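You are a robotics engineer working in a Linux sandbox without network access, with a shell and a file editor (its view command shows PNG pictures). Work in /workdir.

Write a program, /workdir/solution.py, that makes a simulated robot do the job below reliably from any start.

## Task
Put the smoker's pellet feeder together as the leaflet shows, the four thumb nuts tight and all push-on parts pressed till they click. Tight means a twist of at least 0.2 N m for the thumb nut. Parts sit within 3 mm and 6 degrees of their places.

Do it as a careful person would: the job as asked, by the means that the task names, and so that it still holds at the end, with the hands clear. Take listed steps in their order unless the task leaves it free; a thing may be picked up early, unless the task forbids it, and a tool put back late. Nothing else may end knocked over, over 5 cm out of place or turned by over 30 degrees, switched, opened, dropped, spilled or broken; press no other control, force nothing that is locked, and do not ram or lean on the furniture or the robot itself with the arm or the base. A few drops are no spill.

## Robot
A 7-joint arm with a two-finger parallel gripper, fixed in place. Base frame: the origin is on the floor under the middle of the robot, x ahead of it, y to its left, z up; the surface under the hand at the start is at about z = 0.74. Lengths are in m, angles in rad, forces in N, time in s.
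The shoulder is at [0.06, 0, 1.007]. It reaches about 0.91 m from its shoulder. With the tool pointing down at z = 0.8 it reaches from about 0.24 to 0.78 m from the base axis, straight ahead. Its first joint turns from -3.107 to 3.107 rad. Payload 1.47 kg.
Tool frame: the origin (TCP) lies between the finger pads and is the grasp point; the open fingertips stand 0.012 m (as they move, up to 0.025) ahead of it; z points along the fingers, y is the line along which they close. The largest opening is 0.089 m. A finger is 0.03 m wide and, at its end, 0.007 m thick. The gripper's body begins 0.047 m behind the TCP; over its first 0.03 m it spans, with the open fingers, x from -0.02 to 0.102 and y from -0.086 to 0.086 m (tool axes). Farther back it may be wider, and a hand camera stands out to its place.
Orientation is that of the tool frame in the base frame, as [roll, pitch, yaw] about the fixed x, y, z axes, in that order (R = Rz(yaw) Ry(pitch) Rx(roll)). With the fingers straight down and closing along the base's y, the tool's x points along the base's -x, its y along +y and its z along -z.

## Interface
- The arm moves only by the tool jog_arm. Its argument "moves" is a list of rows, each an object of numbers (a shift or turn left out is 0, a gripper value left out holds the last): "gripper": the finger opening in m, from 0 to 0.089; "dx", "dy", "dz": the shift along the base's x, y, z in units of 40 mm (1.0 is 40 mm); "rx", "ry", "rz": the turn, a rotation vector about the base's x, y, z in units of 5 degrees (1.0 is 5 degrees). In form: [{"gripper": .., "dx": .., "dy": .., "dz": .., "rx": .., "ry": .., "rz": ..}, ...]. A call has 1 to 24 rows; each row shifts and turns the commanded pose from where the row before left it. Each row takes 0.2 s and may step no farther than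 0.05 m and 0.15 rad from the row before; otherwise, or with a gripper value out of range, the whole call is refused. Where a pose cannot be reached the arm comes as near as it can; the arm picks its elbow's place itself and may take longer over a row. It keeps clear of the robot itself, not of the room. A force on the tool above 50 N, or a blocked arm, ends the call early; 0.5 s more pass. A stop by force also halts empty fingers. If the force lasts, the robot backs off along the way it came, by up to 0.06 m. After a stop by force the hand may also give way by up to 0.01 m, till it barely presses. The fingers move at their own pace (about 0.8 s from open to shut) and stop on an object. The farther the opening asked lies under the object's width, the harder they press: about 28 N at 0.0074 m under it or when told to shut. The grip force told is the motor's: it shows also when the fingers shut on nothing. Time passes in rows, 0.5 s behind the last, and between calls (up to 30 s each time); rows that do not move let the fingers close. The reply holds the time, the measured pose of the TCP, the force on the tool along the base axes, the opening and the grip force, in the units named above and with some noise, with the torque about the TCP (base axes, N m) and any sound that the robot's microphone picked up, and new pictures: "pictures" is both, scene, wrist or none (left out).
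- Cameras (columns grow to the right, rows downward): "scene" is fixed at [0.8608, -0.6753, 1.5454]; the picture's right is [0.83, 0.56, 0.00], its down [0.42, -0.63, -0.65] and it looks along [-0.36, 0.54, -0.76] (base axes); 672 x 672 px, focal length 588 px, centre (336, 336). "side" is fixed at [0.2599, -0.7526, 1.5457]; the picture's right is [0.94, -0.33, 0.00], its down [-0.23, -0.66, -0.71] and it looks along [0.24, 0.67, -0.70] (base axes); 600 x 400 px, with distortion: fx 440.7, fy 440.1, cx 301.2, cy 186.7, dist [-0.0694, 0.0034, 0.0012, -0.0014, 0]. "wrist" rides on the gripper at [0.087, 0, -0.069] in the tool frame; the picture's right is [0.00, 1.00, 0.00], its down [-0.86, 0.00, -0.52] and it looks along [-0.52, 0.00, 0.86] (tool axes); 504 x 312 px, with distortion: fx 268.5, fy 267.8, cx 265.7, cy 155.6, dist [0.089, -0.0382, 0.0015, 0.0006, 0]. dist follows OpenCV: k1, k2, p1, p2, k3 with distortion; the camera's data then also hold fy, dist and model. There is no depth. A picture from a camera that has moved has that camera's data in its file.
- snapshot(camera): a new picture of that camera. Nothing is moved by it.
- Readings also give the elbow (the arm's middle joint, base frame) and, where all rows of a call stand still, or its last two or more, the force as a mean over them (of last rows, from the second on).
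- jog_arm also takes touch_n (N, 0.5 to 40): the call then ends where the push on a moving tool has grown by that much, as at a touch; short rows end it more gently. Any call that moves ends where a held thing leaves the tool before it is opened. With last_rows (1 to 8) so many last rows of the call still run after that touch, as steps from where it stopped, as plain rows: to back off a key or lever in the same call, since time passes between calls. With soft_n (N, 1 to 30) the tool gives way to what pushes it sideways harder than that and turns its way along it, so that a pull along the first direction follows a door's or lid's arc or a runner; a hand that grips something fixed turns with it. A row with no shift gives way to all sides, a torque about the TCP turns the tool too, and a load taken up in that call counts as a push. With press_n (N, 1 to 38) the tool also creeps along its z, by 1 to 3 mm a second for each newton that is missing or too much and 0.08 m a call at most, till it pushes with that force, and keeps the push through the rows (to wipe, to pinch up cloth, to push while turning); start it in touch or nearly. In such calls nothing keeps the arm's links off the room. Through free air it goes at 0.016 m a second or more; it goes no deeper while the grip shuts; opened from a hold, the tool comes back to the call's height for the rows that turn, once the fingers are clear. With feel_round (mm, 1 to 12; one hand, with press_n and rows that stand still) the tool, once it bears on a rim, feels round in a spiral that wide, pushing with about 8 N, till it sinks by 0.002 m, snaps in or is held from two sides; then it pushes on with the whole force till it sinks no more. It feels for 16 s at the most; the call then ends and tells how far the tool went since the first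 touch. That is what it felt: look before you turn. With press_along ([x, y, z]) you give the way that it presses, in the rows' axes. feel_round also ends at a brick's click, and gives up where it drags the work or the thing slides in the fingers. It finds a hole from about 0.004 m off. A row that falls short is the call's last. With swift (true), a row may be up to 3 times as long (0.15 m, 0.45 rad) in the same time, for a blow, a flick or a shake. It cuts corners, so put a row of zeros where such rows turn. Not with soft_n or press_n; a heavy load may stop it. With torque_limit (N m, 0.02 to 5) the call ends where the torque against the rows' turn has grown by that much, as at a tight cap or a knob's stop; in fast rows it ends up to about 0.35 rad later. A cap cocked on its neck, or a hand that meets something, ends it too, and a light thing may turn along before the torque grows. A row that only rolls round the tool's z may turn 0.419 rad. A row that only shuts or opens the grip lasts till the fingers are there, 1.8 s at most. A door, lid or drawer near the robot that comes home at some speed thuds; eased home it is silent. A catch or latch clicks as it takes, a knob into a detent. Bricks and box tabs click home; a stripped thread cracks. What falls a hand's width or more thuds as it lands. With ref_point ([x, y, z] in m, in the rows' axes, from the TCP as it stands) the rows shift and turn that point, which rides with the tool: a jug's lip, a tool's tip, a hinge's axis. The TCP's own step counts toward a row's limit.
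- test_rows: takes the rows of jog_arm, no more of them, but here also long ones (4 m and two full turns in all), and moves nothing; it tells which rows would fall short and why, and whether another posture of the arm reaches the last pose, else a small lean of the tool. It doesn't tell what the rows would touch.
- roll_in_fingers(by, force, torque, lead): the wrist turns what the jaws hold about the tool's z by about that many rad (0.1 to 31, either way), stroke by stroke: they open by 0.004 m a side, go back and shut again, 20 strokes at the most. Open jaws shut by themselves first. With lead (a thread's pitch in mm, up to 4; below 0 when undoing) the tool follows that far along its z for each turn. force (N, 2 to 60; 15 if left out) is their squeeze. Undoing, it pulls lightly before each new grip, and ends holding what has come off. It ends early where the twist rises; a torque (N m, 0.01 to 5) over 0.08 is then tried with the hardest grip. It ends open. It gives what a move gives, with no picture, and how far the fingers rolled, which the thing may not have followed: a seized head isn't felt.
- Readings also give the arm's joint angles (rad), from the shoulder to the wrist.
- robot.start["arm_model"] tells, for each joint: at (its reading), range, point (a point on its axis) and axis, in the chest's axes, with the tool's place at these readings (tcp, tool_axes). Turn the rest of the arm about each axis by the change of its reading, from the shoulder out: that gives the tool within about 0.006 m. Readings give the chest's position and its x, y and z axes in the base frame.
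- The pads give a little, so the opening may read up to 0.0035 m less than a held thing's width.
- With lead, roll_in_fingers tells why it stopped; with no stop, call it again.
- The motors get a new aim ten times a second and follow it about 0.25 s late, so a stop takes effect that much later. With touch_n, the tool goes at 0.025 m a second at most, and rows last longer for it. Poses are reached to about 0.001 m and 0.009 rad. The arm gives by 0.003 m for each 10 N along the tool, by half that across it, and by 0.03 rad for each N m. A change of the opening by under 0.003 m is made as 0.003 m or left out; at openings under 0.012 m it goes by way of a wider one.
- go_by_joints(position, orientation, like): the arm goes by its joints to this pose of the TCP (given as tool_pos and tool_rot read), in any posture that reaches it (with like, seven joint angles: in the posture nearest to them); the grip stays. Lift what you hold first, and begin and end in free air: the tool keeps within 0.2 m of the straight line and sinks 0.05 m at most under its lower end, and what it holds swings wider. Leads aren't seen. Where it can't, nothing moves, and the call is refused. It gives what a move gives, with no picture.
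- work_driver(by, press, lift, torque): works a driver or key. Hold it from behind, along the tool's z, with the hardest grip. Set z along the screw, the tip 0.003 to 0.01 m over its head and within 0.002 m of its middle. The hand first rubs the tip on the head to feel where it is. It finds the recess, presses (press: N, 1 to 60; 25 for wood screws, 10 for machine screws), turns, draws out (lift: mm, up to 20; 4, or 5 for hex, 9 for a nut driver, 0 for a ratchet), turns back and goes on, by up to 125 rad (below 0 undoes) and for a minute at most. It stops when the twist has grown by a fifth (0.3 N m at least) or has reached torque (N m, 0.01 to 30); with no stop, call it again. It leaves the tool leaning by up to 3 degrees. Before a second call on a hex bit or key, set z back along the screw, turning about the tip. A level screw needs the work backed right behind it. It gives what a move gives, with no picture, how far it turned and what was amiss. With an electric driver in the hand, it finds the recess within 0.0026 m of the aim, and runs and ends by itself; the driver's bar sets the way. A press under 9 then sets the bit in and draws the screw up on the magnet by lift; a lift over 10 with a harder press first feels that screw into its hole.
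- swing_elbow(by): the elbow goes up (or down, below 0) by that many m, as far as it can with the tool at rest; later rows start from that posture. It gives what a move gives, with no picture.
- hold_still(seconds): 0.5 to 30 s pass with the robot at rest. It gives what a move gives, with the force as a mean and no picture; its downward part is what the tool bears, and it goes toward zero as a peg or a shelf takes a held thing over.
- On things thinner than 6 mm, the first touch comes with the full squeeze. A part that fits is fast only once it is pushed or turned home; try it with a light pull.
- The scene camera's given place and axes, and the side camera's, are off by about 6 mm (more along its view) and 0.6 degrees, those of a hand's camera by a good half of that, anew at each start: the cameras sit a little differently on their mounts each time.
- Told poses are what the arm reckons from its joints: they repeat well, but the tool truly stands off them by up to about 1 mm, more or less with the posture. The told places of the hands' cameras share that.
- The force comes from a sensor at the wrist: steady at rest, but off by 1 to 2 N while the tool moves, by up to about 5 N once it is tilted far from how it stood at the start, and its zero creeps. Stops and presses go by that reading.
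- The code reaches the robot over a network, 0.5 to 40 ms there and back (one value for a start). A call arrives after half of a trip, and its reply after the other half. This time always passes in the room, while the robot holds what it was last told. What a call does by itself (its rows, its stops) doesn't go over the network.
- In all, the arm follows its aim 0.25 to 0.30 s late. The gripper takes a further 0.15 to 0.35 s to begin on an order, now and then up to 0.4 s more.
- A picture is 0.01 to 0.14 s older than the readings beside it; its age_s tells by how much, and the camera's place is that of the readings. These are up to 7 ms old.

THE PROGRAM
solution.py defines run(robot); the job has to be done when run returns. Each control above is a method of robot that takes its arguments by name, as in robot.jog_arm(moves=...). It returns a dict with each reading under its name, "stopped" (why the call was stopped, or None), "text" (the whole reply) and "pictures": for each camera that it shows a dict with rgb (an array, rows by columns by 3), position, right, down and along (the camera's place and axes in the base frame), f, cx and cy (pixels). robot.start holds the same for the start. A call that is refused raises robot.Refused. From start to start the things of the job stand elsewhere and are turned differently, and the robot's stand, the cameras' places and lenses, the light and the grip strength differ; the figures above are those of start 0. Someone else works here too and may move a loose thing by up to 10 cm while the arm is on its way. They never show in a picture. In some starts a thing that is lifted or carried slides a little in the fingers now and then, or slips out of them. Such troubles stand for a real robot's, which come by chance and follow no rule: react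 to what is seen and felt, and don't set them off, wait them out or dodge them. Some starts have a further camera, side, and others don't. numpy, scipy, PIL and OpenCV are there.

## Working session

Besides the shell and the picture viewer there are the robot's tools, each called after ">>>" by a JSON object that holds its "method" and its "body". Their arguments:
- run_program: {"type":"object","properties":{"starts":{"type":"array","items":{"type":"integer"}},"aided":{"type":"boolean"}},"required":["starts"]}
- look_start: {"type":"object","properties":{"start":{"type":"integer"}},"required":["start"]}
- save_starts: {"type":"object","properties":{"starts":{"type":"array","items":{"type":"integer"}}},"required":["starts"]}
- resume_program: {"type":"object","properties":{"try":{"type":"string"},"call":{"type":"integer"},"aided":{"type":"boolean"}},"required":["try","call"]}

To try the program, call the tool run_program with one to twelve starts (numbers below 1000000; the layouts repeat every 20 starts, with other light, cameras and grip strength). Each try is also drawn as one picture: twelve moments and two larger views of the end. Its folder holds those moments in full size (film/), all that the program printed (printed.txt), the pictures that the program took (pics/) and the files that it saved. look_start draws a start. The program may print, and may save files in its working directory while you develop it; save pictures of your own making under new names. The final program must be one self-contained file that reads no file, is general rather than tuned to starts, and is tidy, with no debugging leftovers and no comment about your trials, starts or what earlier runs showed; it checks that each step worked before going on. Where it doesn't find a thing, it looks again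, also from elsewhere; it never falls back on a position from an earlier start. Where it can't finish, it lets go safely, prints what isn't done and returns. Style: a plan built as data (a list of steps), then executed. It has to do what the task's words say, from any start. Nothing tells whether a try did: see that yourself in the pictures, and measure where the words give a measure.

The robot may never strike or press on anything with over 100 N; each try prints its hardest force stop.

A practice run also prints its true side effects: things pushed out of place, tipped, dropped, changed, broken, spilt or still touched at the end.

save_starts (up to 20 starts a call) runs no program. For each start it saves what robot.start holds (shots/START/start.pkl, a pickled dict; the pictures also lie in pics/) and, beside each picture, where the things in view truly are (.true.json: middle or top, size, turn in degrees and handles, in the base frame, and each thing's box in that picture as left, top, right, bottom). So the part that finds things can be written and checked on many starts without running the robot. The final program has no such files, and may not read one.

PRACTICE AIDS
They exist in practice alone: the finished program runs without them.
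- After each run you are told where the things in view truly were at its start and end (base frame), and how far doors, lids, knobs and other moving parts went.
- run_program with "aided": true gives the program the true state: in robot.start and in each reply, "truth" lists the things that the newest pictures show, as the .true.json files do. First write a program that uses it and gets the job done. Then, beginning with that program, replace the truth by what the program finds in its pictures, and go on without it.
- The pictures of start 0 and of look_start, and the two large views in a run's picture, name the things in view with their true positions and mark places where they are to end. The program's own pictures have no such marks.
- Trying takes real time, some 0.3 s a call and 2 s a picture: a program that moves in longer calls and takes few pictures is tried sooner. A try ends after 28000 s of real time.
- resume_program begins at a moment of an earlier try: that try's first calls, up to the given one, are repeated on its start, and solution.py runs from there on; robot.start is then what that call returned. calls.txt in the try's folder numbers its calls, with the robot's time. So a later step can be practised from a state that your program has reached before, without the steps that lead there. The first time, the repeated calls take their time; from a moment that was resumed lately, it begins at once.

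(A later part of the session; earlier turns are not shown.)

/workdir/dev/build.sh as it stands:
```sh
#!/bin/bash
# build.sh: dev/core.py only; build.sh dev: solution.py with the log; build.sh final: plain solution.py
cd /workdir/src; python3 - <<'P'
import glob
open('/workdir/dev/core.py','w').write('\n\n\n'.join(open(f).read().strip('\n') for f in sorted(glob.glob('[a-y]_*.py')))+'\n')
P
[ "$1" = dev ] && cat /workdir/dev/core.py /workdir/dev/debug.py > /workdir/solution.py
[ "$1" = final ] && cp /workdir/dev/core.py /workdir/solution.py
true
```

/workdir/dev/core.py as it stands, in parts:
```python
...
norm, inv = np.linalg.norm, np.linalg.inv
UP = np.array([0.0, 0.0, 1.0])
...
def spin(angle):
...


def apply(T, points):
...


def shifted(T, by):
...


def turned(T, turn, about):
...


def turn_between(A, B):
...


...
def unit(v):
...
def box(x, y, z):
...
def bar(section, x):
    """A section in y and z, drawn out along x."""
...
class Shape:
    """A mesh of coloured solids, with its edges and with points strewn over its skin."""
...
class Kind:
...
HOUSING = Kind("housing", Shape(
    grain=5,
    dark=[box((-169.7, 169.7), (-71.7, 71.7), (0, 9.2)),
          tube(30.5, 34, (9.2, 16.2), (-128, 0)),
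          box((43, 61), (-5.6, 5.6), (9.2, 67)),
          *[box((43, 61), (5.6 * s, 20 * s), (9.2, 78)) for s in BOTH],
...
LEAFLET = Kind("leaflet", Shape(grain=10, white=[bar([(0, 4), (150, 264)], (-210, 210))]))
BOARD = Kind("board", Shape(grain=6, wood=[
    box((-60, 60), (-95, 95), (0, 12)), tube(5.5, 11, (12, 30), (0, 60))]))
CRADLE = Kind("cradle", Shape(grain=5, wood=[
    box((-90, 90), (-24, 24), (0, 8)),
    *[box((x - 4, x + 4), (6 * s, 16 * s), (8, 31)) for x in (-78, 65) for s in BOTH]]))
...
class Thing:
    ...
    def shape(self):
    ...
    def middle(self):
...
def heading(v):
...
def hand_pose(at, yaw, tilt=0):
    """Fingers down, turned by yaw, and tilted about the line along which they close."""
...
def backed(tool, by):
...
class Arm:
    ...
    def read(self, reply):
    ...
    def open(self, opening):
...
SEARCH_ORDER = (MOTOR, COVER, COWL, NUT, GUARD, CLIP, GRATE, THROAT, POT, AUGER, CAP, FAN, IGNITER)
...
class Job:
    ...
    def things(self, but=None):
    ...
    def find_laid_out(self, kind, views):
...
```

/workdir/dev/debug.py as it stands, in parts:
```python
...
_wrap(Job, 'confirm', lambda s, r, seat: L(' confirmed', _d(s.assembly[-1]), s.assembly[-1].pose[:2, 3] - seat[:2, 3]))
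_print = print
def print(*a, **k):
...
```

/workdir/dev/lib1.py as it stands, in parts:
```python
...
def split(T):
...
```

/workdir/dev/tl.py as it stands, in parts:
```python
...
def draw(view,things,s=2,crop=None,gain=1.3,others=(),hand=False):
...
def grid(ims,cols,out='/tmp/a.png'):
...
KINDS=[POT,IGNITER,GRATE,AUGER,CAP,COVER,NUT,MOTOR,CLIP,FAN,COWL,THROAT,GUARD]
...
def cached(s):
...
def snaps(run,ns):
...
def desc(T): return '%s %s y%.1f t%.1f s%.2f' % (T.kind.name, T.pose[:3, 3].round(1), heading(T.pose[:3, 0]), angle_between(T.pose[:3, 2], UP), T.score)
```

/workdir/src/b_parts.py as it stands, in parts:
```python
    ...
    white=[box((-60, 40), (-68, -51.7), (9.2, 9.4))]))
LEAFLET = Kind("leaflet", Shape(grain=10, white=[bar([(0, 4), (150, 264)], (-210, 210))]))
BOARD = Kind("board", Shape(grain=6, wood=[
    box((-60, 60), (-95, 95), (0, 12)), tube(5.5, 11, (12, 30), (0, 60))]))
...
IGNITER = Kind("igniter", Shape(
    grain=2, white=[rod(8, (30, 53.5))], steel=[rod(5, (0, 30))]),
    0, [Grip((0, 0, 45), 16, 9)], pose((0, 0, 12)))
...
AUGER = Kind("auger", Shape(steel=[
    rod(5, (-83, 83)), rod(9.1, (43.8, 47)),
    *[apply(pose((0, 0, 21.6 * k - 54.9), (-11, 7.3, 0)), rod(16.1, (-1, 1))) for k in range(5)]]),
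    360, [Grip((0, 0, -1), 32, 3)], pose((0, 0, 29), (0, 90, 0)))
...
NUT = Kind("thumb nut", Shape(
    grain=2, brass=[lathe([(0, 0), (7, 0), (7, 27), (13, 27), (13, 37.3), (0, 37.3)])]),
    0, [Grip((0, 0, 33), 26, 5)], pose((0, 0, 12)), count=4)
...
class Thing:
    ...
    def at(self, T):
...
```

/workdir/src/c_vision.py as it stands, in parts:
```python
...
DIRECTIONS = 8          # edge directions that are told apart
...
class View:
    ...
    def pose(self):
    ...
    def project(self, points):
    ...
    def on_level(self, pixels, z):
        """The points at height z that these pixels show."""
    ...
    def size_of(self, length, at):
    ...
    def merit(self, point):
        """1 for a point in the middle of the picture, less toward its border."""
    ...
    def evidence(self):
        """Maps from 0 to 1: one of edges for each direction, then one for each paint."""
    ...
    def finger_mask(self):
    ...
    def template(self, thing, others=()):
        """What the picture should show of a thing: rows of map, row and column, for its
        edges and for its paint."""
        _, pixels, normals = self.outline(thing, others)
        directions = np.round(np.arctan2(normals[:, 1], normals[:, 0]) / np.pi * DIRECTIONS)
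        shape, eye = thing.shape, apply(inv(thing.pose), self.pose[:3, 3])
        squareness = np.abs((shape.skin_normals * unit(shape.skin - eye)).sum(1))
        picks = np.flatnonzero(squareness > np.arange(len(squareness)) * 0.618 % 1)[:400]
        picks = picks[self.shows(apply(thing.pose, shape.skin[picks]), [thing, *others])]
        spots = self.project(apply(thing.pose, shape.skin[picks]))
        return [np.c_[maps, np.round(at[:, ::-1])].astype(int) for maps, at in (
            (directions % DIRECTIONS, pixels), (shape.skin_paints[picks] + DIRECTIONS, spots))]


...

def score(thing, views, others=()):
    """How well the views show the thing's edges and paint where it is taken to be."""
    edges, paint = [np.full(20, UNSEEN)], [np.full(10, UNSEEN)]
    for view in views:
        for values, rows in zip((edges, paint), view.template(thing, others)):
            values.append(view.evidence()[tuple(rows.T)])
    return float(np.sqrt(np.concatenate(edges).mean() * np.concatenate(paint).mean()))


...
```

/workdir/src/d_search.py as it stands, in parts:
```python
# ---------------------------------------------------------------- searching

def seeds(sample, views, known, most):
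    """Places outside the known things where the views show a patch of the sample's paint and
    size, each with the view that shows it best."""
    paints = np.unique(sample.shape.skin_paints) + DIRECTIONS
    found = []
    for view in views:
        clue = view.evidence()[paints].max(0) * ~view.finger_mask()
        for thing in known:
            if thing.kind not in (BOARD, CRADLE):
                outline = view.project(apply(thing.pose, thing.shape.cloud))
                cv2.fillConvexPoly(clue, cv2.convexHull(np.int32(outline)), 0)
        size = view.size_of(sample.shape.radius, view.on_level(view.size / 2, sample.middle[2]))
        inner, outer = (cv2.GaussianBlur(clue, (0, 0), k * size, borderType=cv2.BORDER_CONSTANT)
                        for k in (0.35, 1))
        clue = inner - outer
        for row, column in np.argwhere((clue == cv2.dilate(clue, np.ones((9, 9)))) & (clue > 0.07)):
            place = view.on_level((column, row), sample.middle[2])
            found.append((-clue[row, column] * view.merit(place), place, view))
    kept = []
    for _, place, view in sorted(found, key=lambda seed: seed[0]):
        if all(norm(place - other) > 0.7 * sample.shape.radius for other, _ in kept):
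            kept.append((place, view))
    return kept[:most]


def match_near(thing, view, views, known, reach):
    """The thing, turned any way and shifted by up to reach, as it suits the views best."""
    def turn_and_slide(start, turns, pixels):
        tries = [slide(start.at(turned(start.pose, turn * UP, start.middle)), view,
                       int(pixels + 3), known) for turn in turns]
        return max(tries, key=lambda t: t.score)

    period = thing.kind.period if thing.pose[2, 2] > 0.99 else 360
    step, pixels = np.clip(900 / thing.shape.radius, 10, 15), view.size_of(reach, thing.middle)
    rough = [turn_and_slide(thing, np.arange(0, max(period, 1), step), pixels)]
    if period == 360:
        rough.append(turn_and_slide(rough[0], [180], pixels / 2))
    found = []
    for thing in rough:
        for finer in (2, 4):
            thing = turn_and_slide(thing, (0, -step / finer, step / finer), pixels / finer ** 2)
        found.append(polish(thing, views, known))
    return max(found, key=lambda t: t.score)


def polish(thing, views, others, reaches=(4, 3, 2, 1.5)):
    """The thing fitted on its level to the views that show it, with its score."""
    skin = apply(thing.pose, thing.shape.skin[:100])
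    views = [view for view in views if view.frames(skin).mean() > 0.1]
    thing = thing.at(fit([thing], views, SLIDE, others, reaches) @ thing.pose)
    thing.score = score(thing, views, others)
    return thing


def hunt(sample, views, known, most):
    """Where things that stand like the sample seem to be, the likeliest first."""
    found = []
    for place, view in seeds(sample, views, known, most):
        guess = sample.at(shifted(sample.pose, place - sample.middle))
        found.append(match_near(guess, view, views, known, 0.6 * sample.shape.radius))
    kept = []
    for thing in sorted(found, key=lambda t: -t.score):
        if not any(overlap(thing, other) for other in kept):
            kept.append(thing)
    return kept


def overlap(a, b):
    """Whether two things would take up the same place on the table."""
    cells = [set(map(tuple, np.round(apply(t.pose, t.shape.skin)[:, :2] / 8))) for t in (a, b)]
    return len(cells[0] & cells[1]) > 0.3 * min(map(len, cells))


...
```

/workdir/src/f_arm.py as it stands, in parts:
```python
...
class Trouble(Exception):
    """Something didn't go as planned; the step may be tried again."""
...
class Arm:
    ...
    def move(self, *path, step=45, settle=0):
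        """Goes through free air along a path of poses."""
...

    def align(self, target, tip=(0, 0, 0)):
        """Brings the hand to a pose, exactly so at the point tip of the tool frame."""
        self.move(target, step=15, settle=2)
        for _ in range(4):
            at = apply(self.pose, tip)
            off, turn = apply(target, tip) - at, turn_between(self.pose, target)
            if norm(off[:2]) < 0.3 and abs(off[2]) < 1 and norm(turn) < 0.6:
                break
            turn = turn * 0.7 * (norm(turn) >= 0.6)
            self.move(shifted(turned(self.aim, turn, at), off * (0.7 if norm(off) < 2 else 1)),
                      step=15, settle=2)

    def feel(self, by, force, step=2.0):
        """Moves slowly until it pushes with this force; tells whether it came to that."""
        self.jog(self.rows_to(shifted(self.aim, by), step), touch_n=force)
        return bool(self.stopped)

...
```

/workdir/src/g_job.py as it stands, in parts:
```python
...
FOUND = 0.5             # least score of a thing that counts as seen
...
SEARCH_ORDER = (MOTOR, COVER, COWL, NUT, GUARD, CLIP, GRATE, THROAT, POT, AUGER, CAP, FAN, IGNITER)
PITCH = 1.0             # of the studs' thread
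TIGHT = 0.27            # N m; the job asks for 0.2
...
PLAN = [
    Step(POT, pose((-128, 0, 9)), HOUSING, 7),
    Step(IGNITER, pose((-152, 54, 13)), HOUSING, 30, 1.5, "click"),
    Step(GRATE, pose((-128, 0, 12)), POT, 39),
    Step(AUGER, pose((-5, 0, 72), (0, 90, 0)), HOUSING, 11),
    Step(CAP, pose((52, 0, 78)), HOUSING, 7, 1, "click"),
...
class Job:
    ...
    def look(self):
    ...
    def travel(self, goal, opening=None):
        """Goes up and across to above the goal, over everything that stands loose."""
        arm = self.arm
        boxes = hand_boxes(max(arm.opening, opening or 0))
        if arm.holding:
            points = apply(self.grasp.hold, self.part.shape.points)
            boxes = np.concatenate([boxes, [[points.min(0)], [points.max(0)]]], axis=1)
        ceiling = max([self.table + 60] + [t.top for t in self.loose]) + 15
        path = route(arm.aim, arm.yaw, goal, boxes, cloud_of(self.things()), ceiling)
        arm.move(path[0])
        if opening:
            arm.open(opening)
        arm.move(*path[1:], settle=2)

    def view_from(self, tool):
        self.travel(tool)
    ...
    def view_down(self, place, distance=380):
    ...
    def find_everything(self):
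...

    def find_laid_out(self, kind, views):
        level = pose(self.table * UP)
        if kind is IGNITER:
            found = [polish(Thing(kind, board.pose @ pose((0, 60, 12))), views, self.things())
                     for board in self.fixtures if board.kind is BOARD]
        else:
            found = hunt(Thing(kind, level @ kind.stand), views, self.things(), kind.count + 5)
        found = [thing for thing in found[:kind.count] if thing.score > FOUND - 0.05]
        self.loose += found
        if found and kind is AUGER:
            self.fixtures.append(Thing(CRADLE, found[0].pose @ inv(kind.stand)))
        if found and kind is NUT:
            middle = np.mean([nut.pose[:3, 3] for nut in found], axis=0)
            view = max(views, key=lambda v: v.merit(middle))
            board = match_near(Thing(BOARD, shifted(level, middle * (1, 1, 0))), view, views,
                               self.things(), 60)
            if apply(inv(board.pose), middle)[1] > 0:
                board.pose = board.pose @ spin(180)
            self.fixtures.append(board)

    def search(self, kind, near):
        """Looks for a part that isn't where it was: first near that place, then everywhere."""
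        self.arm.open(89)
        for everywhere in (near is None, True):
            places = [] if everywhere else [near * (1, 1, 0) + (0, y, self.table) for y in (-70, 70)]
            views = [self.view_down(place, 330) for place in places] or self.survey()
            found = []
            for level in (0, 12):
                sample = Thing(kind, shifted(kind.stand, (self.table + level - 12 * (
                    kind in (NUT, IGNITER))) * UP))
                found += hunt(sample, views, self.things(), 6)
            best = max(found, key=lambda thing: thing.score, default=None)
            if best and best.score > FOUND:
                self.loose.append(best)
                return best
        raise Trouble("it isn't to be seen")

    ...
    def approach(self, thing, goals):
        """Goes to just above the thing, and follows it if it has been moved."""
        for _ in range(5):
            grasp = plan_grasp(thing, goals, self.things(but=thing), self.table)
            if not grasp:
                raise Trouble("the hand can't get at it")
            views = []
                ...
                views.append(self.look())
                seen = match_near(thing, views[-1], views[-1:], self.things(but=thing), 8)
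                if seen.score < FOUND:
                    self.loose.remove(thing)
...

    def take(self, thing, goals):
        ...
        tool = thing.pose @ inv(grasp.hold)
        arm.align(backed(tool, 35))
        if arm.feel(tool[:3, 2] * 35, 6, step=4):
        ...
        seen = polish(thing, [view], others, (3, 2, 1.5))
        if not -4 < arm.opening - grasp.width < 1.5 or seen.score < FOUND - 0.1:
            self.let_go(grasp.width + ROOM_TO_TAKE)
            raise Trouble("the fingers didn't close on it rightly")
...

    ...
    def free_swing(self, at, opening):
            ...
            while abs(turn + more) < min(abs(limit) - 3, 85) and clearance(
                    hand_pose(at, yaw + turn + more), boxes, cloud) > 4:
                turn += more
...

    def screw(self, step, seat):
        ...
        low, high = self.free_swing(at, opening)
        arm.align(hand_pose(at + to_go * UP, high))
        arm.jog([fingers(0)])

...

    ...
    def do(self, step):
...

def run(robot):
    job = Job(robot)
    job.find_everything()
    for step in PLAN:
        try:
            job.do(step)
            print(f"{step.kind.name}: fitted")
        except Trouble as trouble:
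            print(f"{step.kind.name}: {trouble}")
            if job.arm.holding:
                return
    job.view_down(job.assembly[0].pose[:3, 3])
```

View /tmp/a.png

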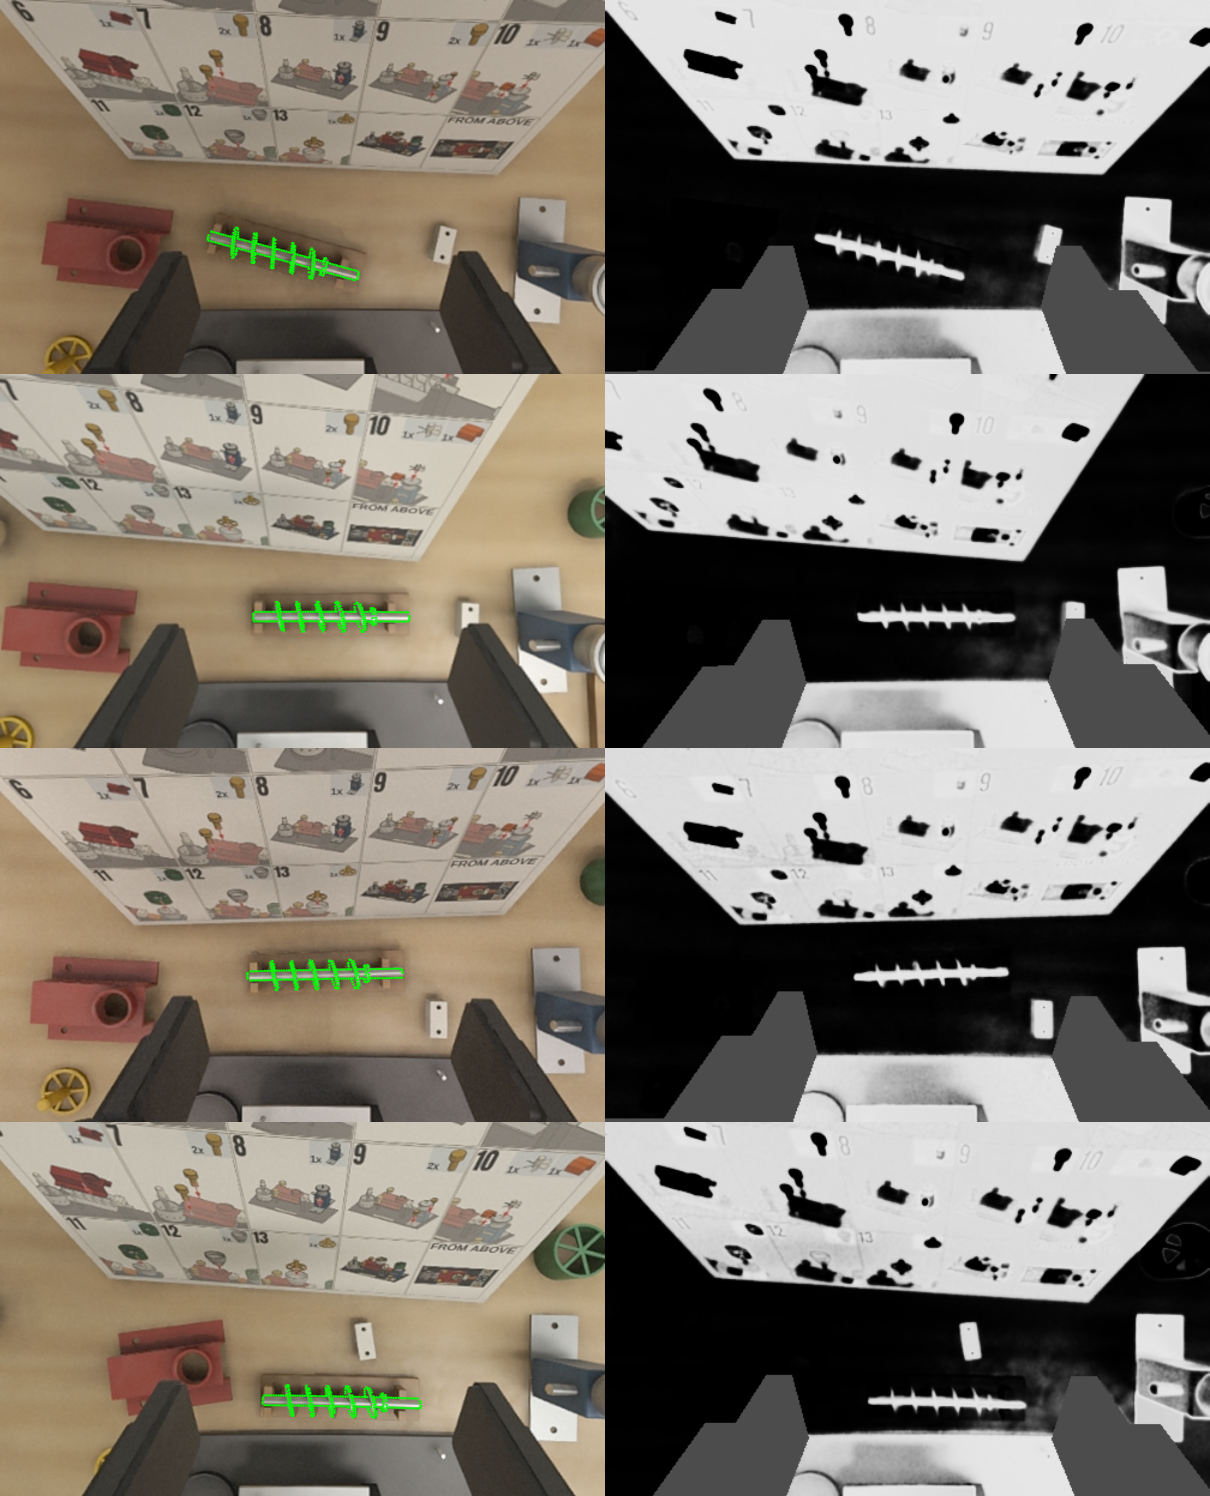

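```bash
cd /workdir; grep -h 'found leaf' runs/015*/log.txt; python3 - <<'E'
import re
p='/workdir/src/d_search.py'; s=open(p).read()
a=s.index('def seeds'); b=s.index('def match_near')
s=s[:a]+'''def seeds(sample, views, known, most):
    """Places outside the known things where the views show a patch of the sample's paint and
    size, each with the view that shows it best."""
    paints = np.unique(sample.shape.skin_paints) + DIRECTIONS
    girth = np.sqrt(len(footprint(sample)) * CELL ** 2 / np.pi)
    found = []
    for view in views:
        clue = view.evidence()[paints].max(0) * ~view.finger_mask()
        for thing in known:
            if thing.kind not in (BOARD, CRADLE):
                outline = view.project(apply(thing.pose, thing.shape.cloud))
                cv2.fillConvexPoly(clue, cv2.convexHull(np.int32(outline)), 0)
        size = view.size_of(girth, view.on_level(view.size / 2, sample.middle[2]))
        inner, outer = (cv2.GaussianBlur(clue, (0, 0), k * size, borderType=cv2.BORDER_CONSTANT)
                        for k in (0.35, 1))
        clue = inner - 1.3 * outer
        for row, column in np.argwhere((clue == cv2.dilate(clue, np.ones((9, 9)))) & (clue > 0.04)):
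            place = view.on_level((column, row), sample.middle[2])
            if NEAREST < norm(place[:2]) < FARTHEST and abs(heading(place)) < 65:
                found.append((-clue[row, column] * view.merit(place), place, view))
    kept = []
    for _, place, view in sorted(found, key=lambda seed: seed[0]):
        if all(norm(place - other) > 0.7 * sample.shape.radius for other, _ in kept):
            kept.append((place, view))
    return kept[:most]


'''+s[b:]
s=s.replace('''def overlap(a, b):
    """Whether two things would take up the same place on the table."""
    cells = [set(map(tuple, np.round(apply(t.pose, t.shape.skin)[:, :2] / 8))) for t in (a, b)]
''','''def footprint(thing):
    return set(map(tuple, np.round(apply(thing.pose, thing.shape.cloud)[:, :2] / CELL)))


def overlap(a, b):
    """Whether two things would take up the same place on the table."""
    cells = footprint(a), footprint(b)
''')
s=s.replace('''searching

''','''searching

NEAREST, FARTHEST = 260, 1000       # things are sought between these distances from the base
CELL = 8                            # of the grid in which footprints are compared


''',1)
open(p,'w').write(s)
p='/workdir/src/c_vision.py'; s=open(p).read()
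s=s.replace('''        squareness = np.abs((shape.skin_normals * unit(shape.skin - eye)).sum(1))
        picks = np.flatnonzero(squareness > np.arange(len(squareness)) * 0.618 % 1)[:400]
''','''        # Faces that look up count most, since the sides are tinted by the table and in shade.
        weights = np.abs((shape.skin_normals * unit(shape.skin - eye)).sum(1)) * (
            0.4 + 0.6 * np.abs(shape.skin_normals @ thing.pose[2, :3]))
        picks = np.flatnonzero(weights > np.arange(len(weights)) * 0.618 % 1)[:400]
''')
s=s.replace('''def score(thing, views, others=()):
    """How well the views show the thing's edges and paint where it is taken to be."""
''','''def likeness(thing, views, others=()):
    """How well the views show the thing's edges, and its paint, where it is taken to be."""
''').replace('''    return float(np.sqrt(np.concatenate(edges).mean() * np.concatenate(paint).mean()))
''','''    return np.array([np.concatenate(edges).mean(), np.concatenate(paint).mean()])
''')
open(p,'w').write(s)
p='/workdir/src/d_search.py'; s=open(p).read()
s=s.replace("thing.score = score(thing, views, others)","thing.score = np.sqrt(likeness(thing, views, others).prod())")
open(p,'w').write(s)
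E
dev/build.sh; cat > dev/t5.py <<'E'
from tl import *
import sys
for run in sys.argv[1:]:
    k=int(run.split('start')[1])%20
    S=snaps(run,list(range(1,11))+[16]); V=[s.view for s in S[:10]]; s=S[-1]; t0=time.time()
    T=cached(k)[2] if k<12 else None
    j=Job.__new__(Job); j.table=s.table; j.fixtures=[]; j.loose=[]; j.assembly=[]
    H=hunt(Thing(HOUSING,pose((0,0,740))),V,[],3); print(run,[desc(t) for t in H],round(time.time()-t0))
    j.assembly=s.assembly
    L=hunt(Thing(LEAFLET,pose((0,0,740))),V,j.things(),3); print([desc(t) for t in L],round(time.time()-t0)); j.fixtures=L[:1]
    for kind in SEARCH_ORDER: j.find_laid_out(kind,V)
    print(' | '.join('%s %.2f %s'%(t.kind.name.split()[-1],t.score,'' if T is None or t.kind not in KINDS else '(%.0f)'%min(norm(o.middle-t.middle) for o in T if o.kind is t.kind)) for t in j.things()),round(time.time()-t0))
E
dev/r t5.py 015_start0 015_start1 > /tmp/o1 & dev/r t5.py 015_start2 015_start3; wait; cat /tmp/o1
```

```text
found leaflet [804.5   4.8 740. ] y-92.4 t0.0 s0.83
found leaflet [539.7 764.8 740. ] y-179.8 t0.0 s0.81
found leaflet [545.8 757.4 740. ] y179.7 t0.0 s0.82
found leaflet [533.  755.2 740. ] y179.7 t0.0 s0.79
015_start2 ['housing [570.2  -0.3 740. ] y-90.0 t0.0 s0.81', 'housing [496.1 756.1 740. ] y-179.7 t0.0 s0.42'] 16
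['leaflet [530.5 761.3 740. ] y-179.7 t0.0 s0.81', 'leaflet [797.3   8.2 740. ] y-88.0 t0.0 s0.78'] 24
housing 0.78  | leaflet 0.81  | board 0.47  | motor 0.74 (1) | cover 0.77 (1) | cowl 0.78 (0) | nut 0.82 (2) | nut 0.82 (1) | nut 0.81 (1) | nut 0.78 (2) | guard 0.79 (1) | clip 0.73 (1) | grate 0.66 (2) | throat 0.73 (2) | pot 0.70 (1) | cap 0.75 (2) | fan 0.75 (1) | igniter 0.72 (1) 57
015_start3 ['housing [570.2   0.5 740. ] y-90.0 t0.0 s0.82', 'housing [993.4 -61.5 740. ] y12.6 t0.0 s0.35'] 13
['leaflet [532.3 765.3 740. ] y179.9 t0.0 s0.80', 'leaflet [805.4  38.4 740. ] y-93.5 t0.0 s0.63', 'leaflet [965.    0.2 740. ] y-152.3 t0.0 s0.41'] 20
housing 0.78  | leaflet 0.80  | board 0.47  | cradle 0.00  | motor 0.77 (1) | cover 0.80 (1) | cowl 0.77 (1) | nut 0.81 (2) | nut 0.81 (2) | nut 0.81 (2) | guard 0.80 (1) | clip 0.75 (2) | grate 0.66 (2) | throat 0.70 (2) | pot 0.68 (1) | auger 0.55 (732) | cap 0.76 (1) | fan 0.77 (2) | igniter 0.58 (2) 55
015_start0 ['housing [569.5  -0.3 740. ] y-90.0 t0.0 s0.82', 'housing [879.   42.4 740. ] y-92.3 t0.0 s0.46'] 15
['leaflet [535.7 763.1 740. ] y-179.9 t0.0 s0.81', 'leaflet [806.4  16.  740. ] y-92.6 t0.0 s0.63'] 23
housing 0.81  | leaflet 0.81  | board 0.46  | cradle 0.00  | motor 0.78 (1) | cover 0.80 (1) | cowl 0.80 (1) | nut 0.83 (0) | nut 0.83 (0) | nut 0.82 (1) | nut 0.76 (1) | guard 0.82 (1) | clip 0.74 (1) | grate 0.70 (2) | throat 0.69 (1) | pot 0.72 (1) | auger 0.67 (1) | cap 0.78 (1) | fan 0.79 (0) | igniter 0.74 (1) 60
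015_start1 ['housing [569.8   0.2 740. ] y-90.0 t0.0 s0.82', 'housing [863.9  48.5 740. ] y-95.0 t0.0 s0.45'] 13
['leaflet [537.4 762.4 740. ] y179.9 t0.0 s0.80', 'leaflet [804.4 108.4 740. ] y-102.3 t0.0 s0.43'] 21
housing 0.81  | leaflet 0.80  | board 0.40  | cradle 0.00  | motor 0.77 (1) | cover 0.81 (1) | cowl 0.80 (1) | nut 0.82 (1) | nut 0.82 (1) | nut 0.82 (1) | nut 0.81 (1) | guard 0.82 (1) | clip 0.74 (1) | grate 0.63 (1) | throat 0.72 (1) | pot 0.70 (1) | auger 0.47 (110) | cap 0.77 (2) | fan 0.75 (1) 59
```

```bash
cd /workdir/dev; cat > /tmp/v.py <<'E'
from tl import *
S=snaps('015_start1',list(range(1,11))+[16]); s=S[-1]
grid([draw(x.view,s.fixtures[:1],s=0.8,gain=1) for x in S[:10]]+[cv2.resize(cv2.imread('/workdir/start0/pics/000_scene.png')[120:536],(403,250))],3)
E
./r /tmp/v.py
```

```text
(no output)
```

View /tmp/a.png

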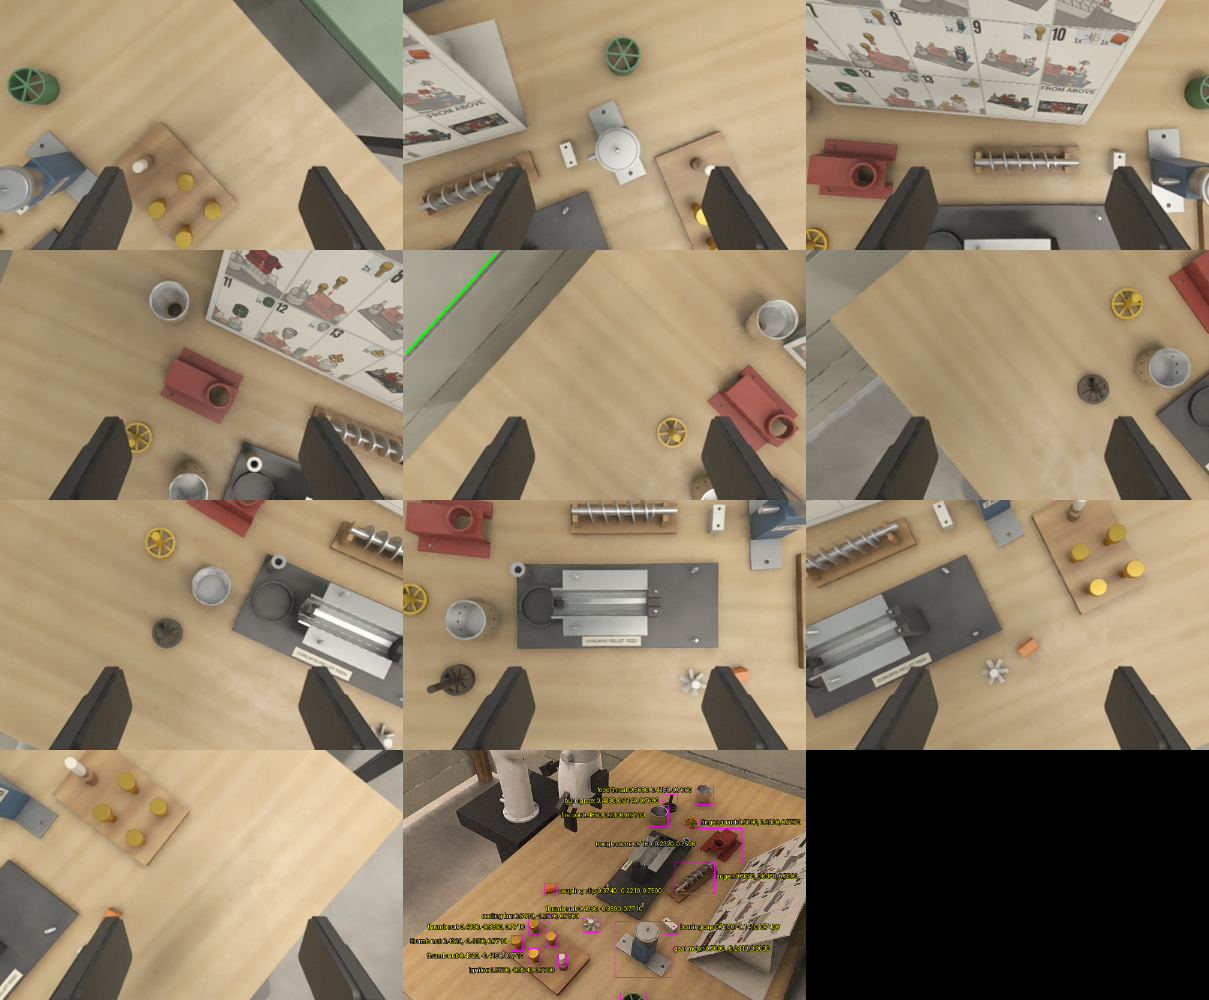

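```bash
cd /workdir/dev; cat > /tmp/v.py <<'E'
from tl import *
S=snaps('015_start0',list(range(1,11))+[16]); s=S[-1]
L=s.fixtures[0]; print(desc(L))
v=S[1].view
K=Kind('l',Shape(grain=10,white=[bar([(0,4),(150,264)],(-210,210)),box((-210,210),(0,170),(0,3))]))
grid([draw(S[i].view,[Thing(K,L.pose)],s=1.6,gain=1) for i in (1,3)],1)
E
./r /tmp/v.py
```

```text
leaflet [804.5   4.8 740. ] y-92.4 t0.0 s0.83
```

View /tmp/a.png

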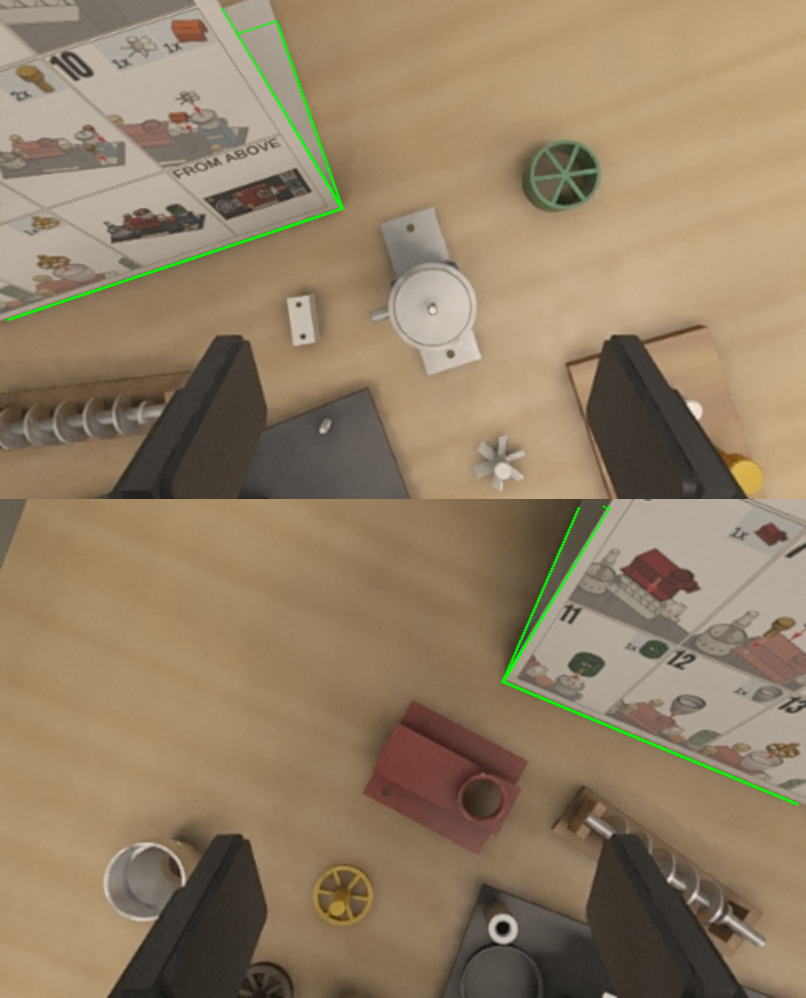

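```bash
cd /workdir; python3 - <<'E'
p='/workdir/src/b_parts.py'; s=open(p).read()
s=s.replace('''Shape(grain=10, white=[bar([(0, 4), (150, 264)], (-210, 210))]))''','''Shape(grain=10, white=[
    bar([(0, 4), (150, 264)], (-210, 210)), bar([(0, 3), (205, 3)], (-210, 210))]))''')
open(p,'w').write(s)
p='/workdir/src/d_search.py'; s=open(p).read()
s=s.replace('''NEAREST, FARTHEST = 260, 1000       # things are sought between these distances from the base
CELL = 8                            # of the grid in which footprints are compared

''','''CELL = 8        # of the grid in which footprints are compared


def in_work_zone(place):
    return place[0] > 220 and abs(place[1]) < 620 and norm(place[:2]) < 1000

''')
s=s.replace("if NEAREST < norm(place[:2]) < FARTHEST and abs(heading(place)) < 65:","if in_work_zone(place):")
s=s.replace('''        guess = sample.at(shifted(sample.pose, place - sample.middle))
        found.append(match_near(guess, view, views, known, 0.6 * sample.shape.radius))
''','''        thing = sample.at(shifted(sample.pose, place - sample.middle))
        for _ in range(3):      # a template holds only near the place that it was drawn for
            place = thing.middle
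            thing = match_near(thing, view, views, known, 0.6 * sample.shape.radius)
            if norm(thing.middle - place) < 30:
                break
        if in_work_zone(thing.pose[:3, 3]):
            found.append(thing)
''')
open(p,'w').write(s)
p='/workdir/src/g_job.py'; s=open(p).read()
a=s.index('    def find_laid_out'); b=s.index('    def search')
s=s[:a]+'''    def find_laid_out(self, kind, views):
        found = hunt(Thing(kind, shifted(kind.stand, self.table * UP)), views, self.things(),
                     kind.count + 5)
        found = [thing for thing in found[:kind.count] if thing.score > FOUND]
        self.loose += found
        nuts = [thing.pose[:3, 3] for thing in self.loose if thing.kind is NUT]
        if found and kind is AUGER:
            self.fixtures.append(Thing(CRADLE, found[0].pose @ inv(kind.stand)))
        if found and kind is IGNITER and nuts:
            foot = found[0].pose[:3, 3]
            board = pose(foot) @ spin(heading(foot - np.mean(nuts, axis=0)) - 90) @ inv(HOLDER)
            for reaches in ((12, 9, 6), (4, 3, 2, 1.5)):
                board = polish(Thing(BOARD, board), views, self.things(), reaches).pose
            self.fixtures.append(Thing(BOARD, board))

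'''+s[b:]
s=s.replace("PITCH = 1.0 ","HOLDER = pose((0, 60, 12))      # the igniter's place on the board\nPITCH = 1.0 ")
open(p,'w').write(s)
E
dev/build.sh; sed -i "s/^    print(' | '/    b=[t for t in j.fixtures if t.kind is BOARD]; print(b and (polish(b[0],V,j.loose).score,(inv(b[0].pose)@j.loose[-1].pose)[:3,3]))\n&/" dev/t5.py
dev/r t5.py 015_start0 015_start1 > /tmp/o1 & dev/r t5.py 015_start2 015_start3; wait; cat /tmp/o1
```

```text
015_start2 ['housing [570.2  -0.3 740. ] y-90.0 t0.0 s0.80', 'housing [870.7 -30.3 740. ] y92.0 t0.0 s0.45'] 29
['leaflet [797.4   8.1 740. ] y-88.0 t0.0 s0.80'] 41
(np.float64(0.48109570123751966), array([-0.26, 60.36, 12.  ]))
housing 0.78  | leaflet 0.80  | cradle 0.00  | board 0.00  | motor 0.74 (1) | cover 0.77 (1) | cowl 0.78 (0) | nut 0.82 (2) | nut 0.82 (1) | nut 0.81 (1) | nut 0.78 (2) | guard 0.79 (1) | clip 0.73 (1) | grate 0.66 (2) | throat 0.73 (2) | pot 0.70 (1) | auger 0.60 (1) | cap 0.75 (2) | fan 0.75 (1) | igniter 0.66 (1) 103
015_start3 ['housing [570.2   0.5 740. ] y-90.0 t0.0 s0.82', 'housing [ 963.7 -122.9  740. ] y-5.9 t0.0 s0.36'] 26
['leaflet [804.9  29.5 740. ] y-93.4 t0.0 s0.79'] 38
(np.float64(0.4770155697182829), array([-0.49, 59.18, 12.  ]))
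housing 0.78  | leaflet 0.79  | cradle 0.00  | board 0.00  | motor 0.77 (1) | cover 0.80 (1) | cowl 0.78 (1) | nut 0.81 (2) | nut 0.81 (2) | nut 0.81 (2) | guard 0.80 (1) | clip 0.75 (2) | grate 0.66 (2) | throat 0.70 (2) | pot 0.68 (1) | auger 0.61 (3) | cap 0.76 (1) | fan 0.77 (2) | igniter 0.50 (2) 98
015_start0 ['housing [569.5  -0.3 740. ] y-90.0 t0.0 s0.82', 'housing [878.8  42.6 740. ] y87.6 t0.0 s0.46'] 28
['leaflet [805.8   5.5 740. ] y-92.4 t0.0 s0.81'] 39
(np.float64(0.4668274782005716), array([-0.44, 60.06, 12.  ]))
housing 0.81  | leaflet 0.81  | cradle 0.00  | board 0.00  | motor 0.78 (1) | cover 0.80 (1) | cowl 0.80 (1) | nut 0.83 (0) | nut 0.83 (0) | nut 0.82 (1) | nut 0.76 (1) | guard 0.82 (1) | clip 0.74 (1) | grate 0.70 (2) | throat 0.69 (1) | pot 0.72 (1) | auger 0.67 (1) | cap 0.78 (1) | fan 0.79 (0) | igniter 0.67 (1) 106
015_start1 ['housing [569.8   0.2 740. ] y-90.0 t0.0 s0.82', 'housing [864.   51.3 740. ] y85.0 t0.0 s0.45'] 24
['leaflet [796.2  96.6 740. ] y-95.0 t0.0 s0.82'] 39
(np.float64(0.4901439130432123), array([-0.2 , 59.55, 12.  ]))
housing 0.81  | leaflet 0.82  | cradle 0.00  | board 0.00  | motor 0.77 (1) | cover 0.81 (1) | cowl 0.80 (1) | nut 0.82 (1) | nut 0.82 (1) | nut 0.82 (1) | nut 0.81 (1) | guard 0.82 (1) | clip 0.74 (1) | grate 0.63 (1) | throat 0.73 (1) | pot 0.70 (1) | auger 0.63 (2) | cap 0.77 (2) | fan 0.75 (1) | igniter 0.57 (1) 100
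```

```bash
cd /workdir; python3 - <<'E'
p='/workdir/src/f_arm.py'; s=open(p).read()
a=s.index('    def align'); b=s.index('    def feel(')
s=s[:a]+'''    def align(self, target, tip=(0, 0, 0), within=0.5):
        """Brings the hand to a pose, most exactly so at the point tip of the tool frame."""
        self.move(target, step=15, settle=2)
        for _ in range(3):
            at = apply(self.pose, tip)
            off, turn = apply(target, tip) - at, turn_between(self.pose, target)
            if norm(off[:2]) < within and abs(off[2]) < 1.2 and norm(turn) < 0.8:
                break
            self.move(shifted(turned(self.aim, 0.6 * turn * (norm(turn) >= 0.8), at), 0.6 * off),
                      step=15, settle=2)

'''+s[b:]
open(p,'w').write(s)
p='/workdir/src/g_job.py'; s=open(p).read()
s=s.replace("if thing.score > FOUND]\n        self.loose += found","if thing.score > FOUND - 0.08]\n        self.loose += found")
s=s.replace('''        arm.move(path[0])
        if opening:
            arm.open(opening)
        arm.move(*path[1:], settle=2)
''','''        if opening:
            arm.move(path.pop(0))
            arm.open(opening)
        arm.move(*path, settle=2)
''')
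s=s.replace('''self.things(but=thing), 8)
                if seen.score < FOUND:''','''self.things(but=thing), 15)
                if seen.score < FOUND - 0.08:''')
s=s.replace("arm.align(backed(tool, 35))","arm.align(backed(tool, 35), within=0.9)")
s=s.replace('''        if not -4 < arm.opening - grasp.width < 1.5 or seen.score < FOUND - 0.1:
''','''        if not -4 < arm.opening - grasp.width < 1.5 or likeness(seen, [view], others)[0] < 0.3:
''')
s=s.replace("hand_pose(at, yaw + turn + more), boxes, cloud) > 4:","hand_pose(at, yaw + turn + more), boxes, cloud) > 2.5:")
s=s.replace('''        arm.align(hand_pose(at + to_go * UP, high))
''','''        if high - low < 20:
            raise Trouble("the hand has no room to turn it")
        arm.align(hand_pose(at + to_go * UP, high))
''')
a=s.index('def run(robot)')
s=s[:a]+'''def run(robot):
    job = Job(robot)
    job.find_everything()
    for step in PLAN:
        for _ in range(2):
            try:
                job.do(step)
                print(f"{step.kind.name}: fitted")
                break
            except Trouble as trouble:
                print(f"{step.kind.name}: {trouble}")
                robot.snapshot(camera="scene")
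                job.look()
                if job.arm.holding:
                    return
                if "seat" in str(trouble) or "click" in str(trouble) or "nut" in str(trouble):
                    break
    job.view_down(job.assembly[0].pose[:3, 3])
'''
open(p,'w').write(s)
p='/workdir/dev/debug.py'; s=open(p).read()
s=s.replace("_print = print","""_likeness = likeness
def likeness(thing, views, others=()):
    r = _likeness(thing, views, others)
    if len(views) == 1 and r[0] > 0.3: L('  like', thing.kind.name, r)
    return r
_print = print""")
open(p,'w').write(s)
E
dev/build.sh dev
```

```text
(no output)
```

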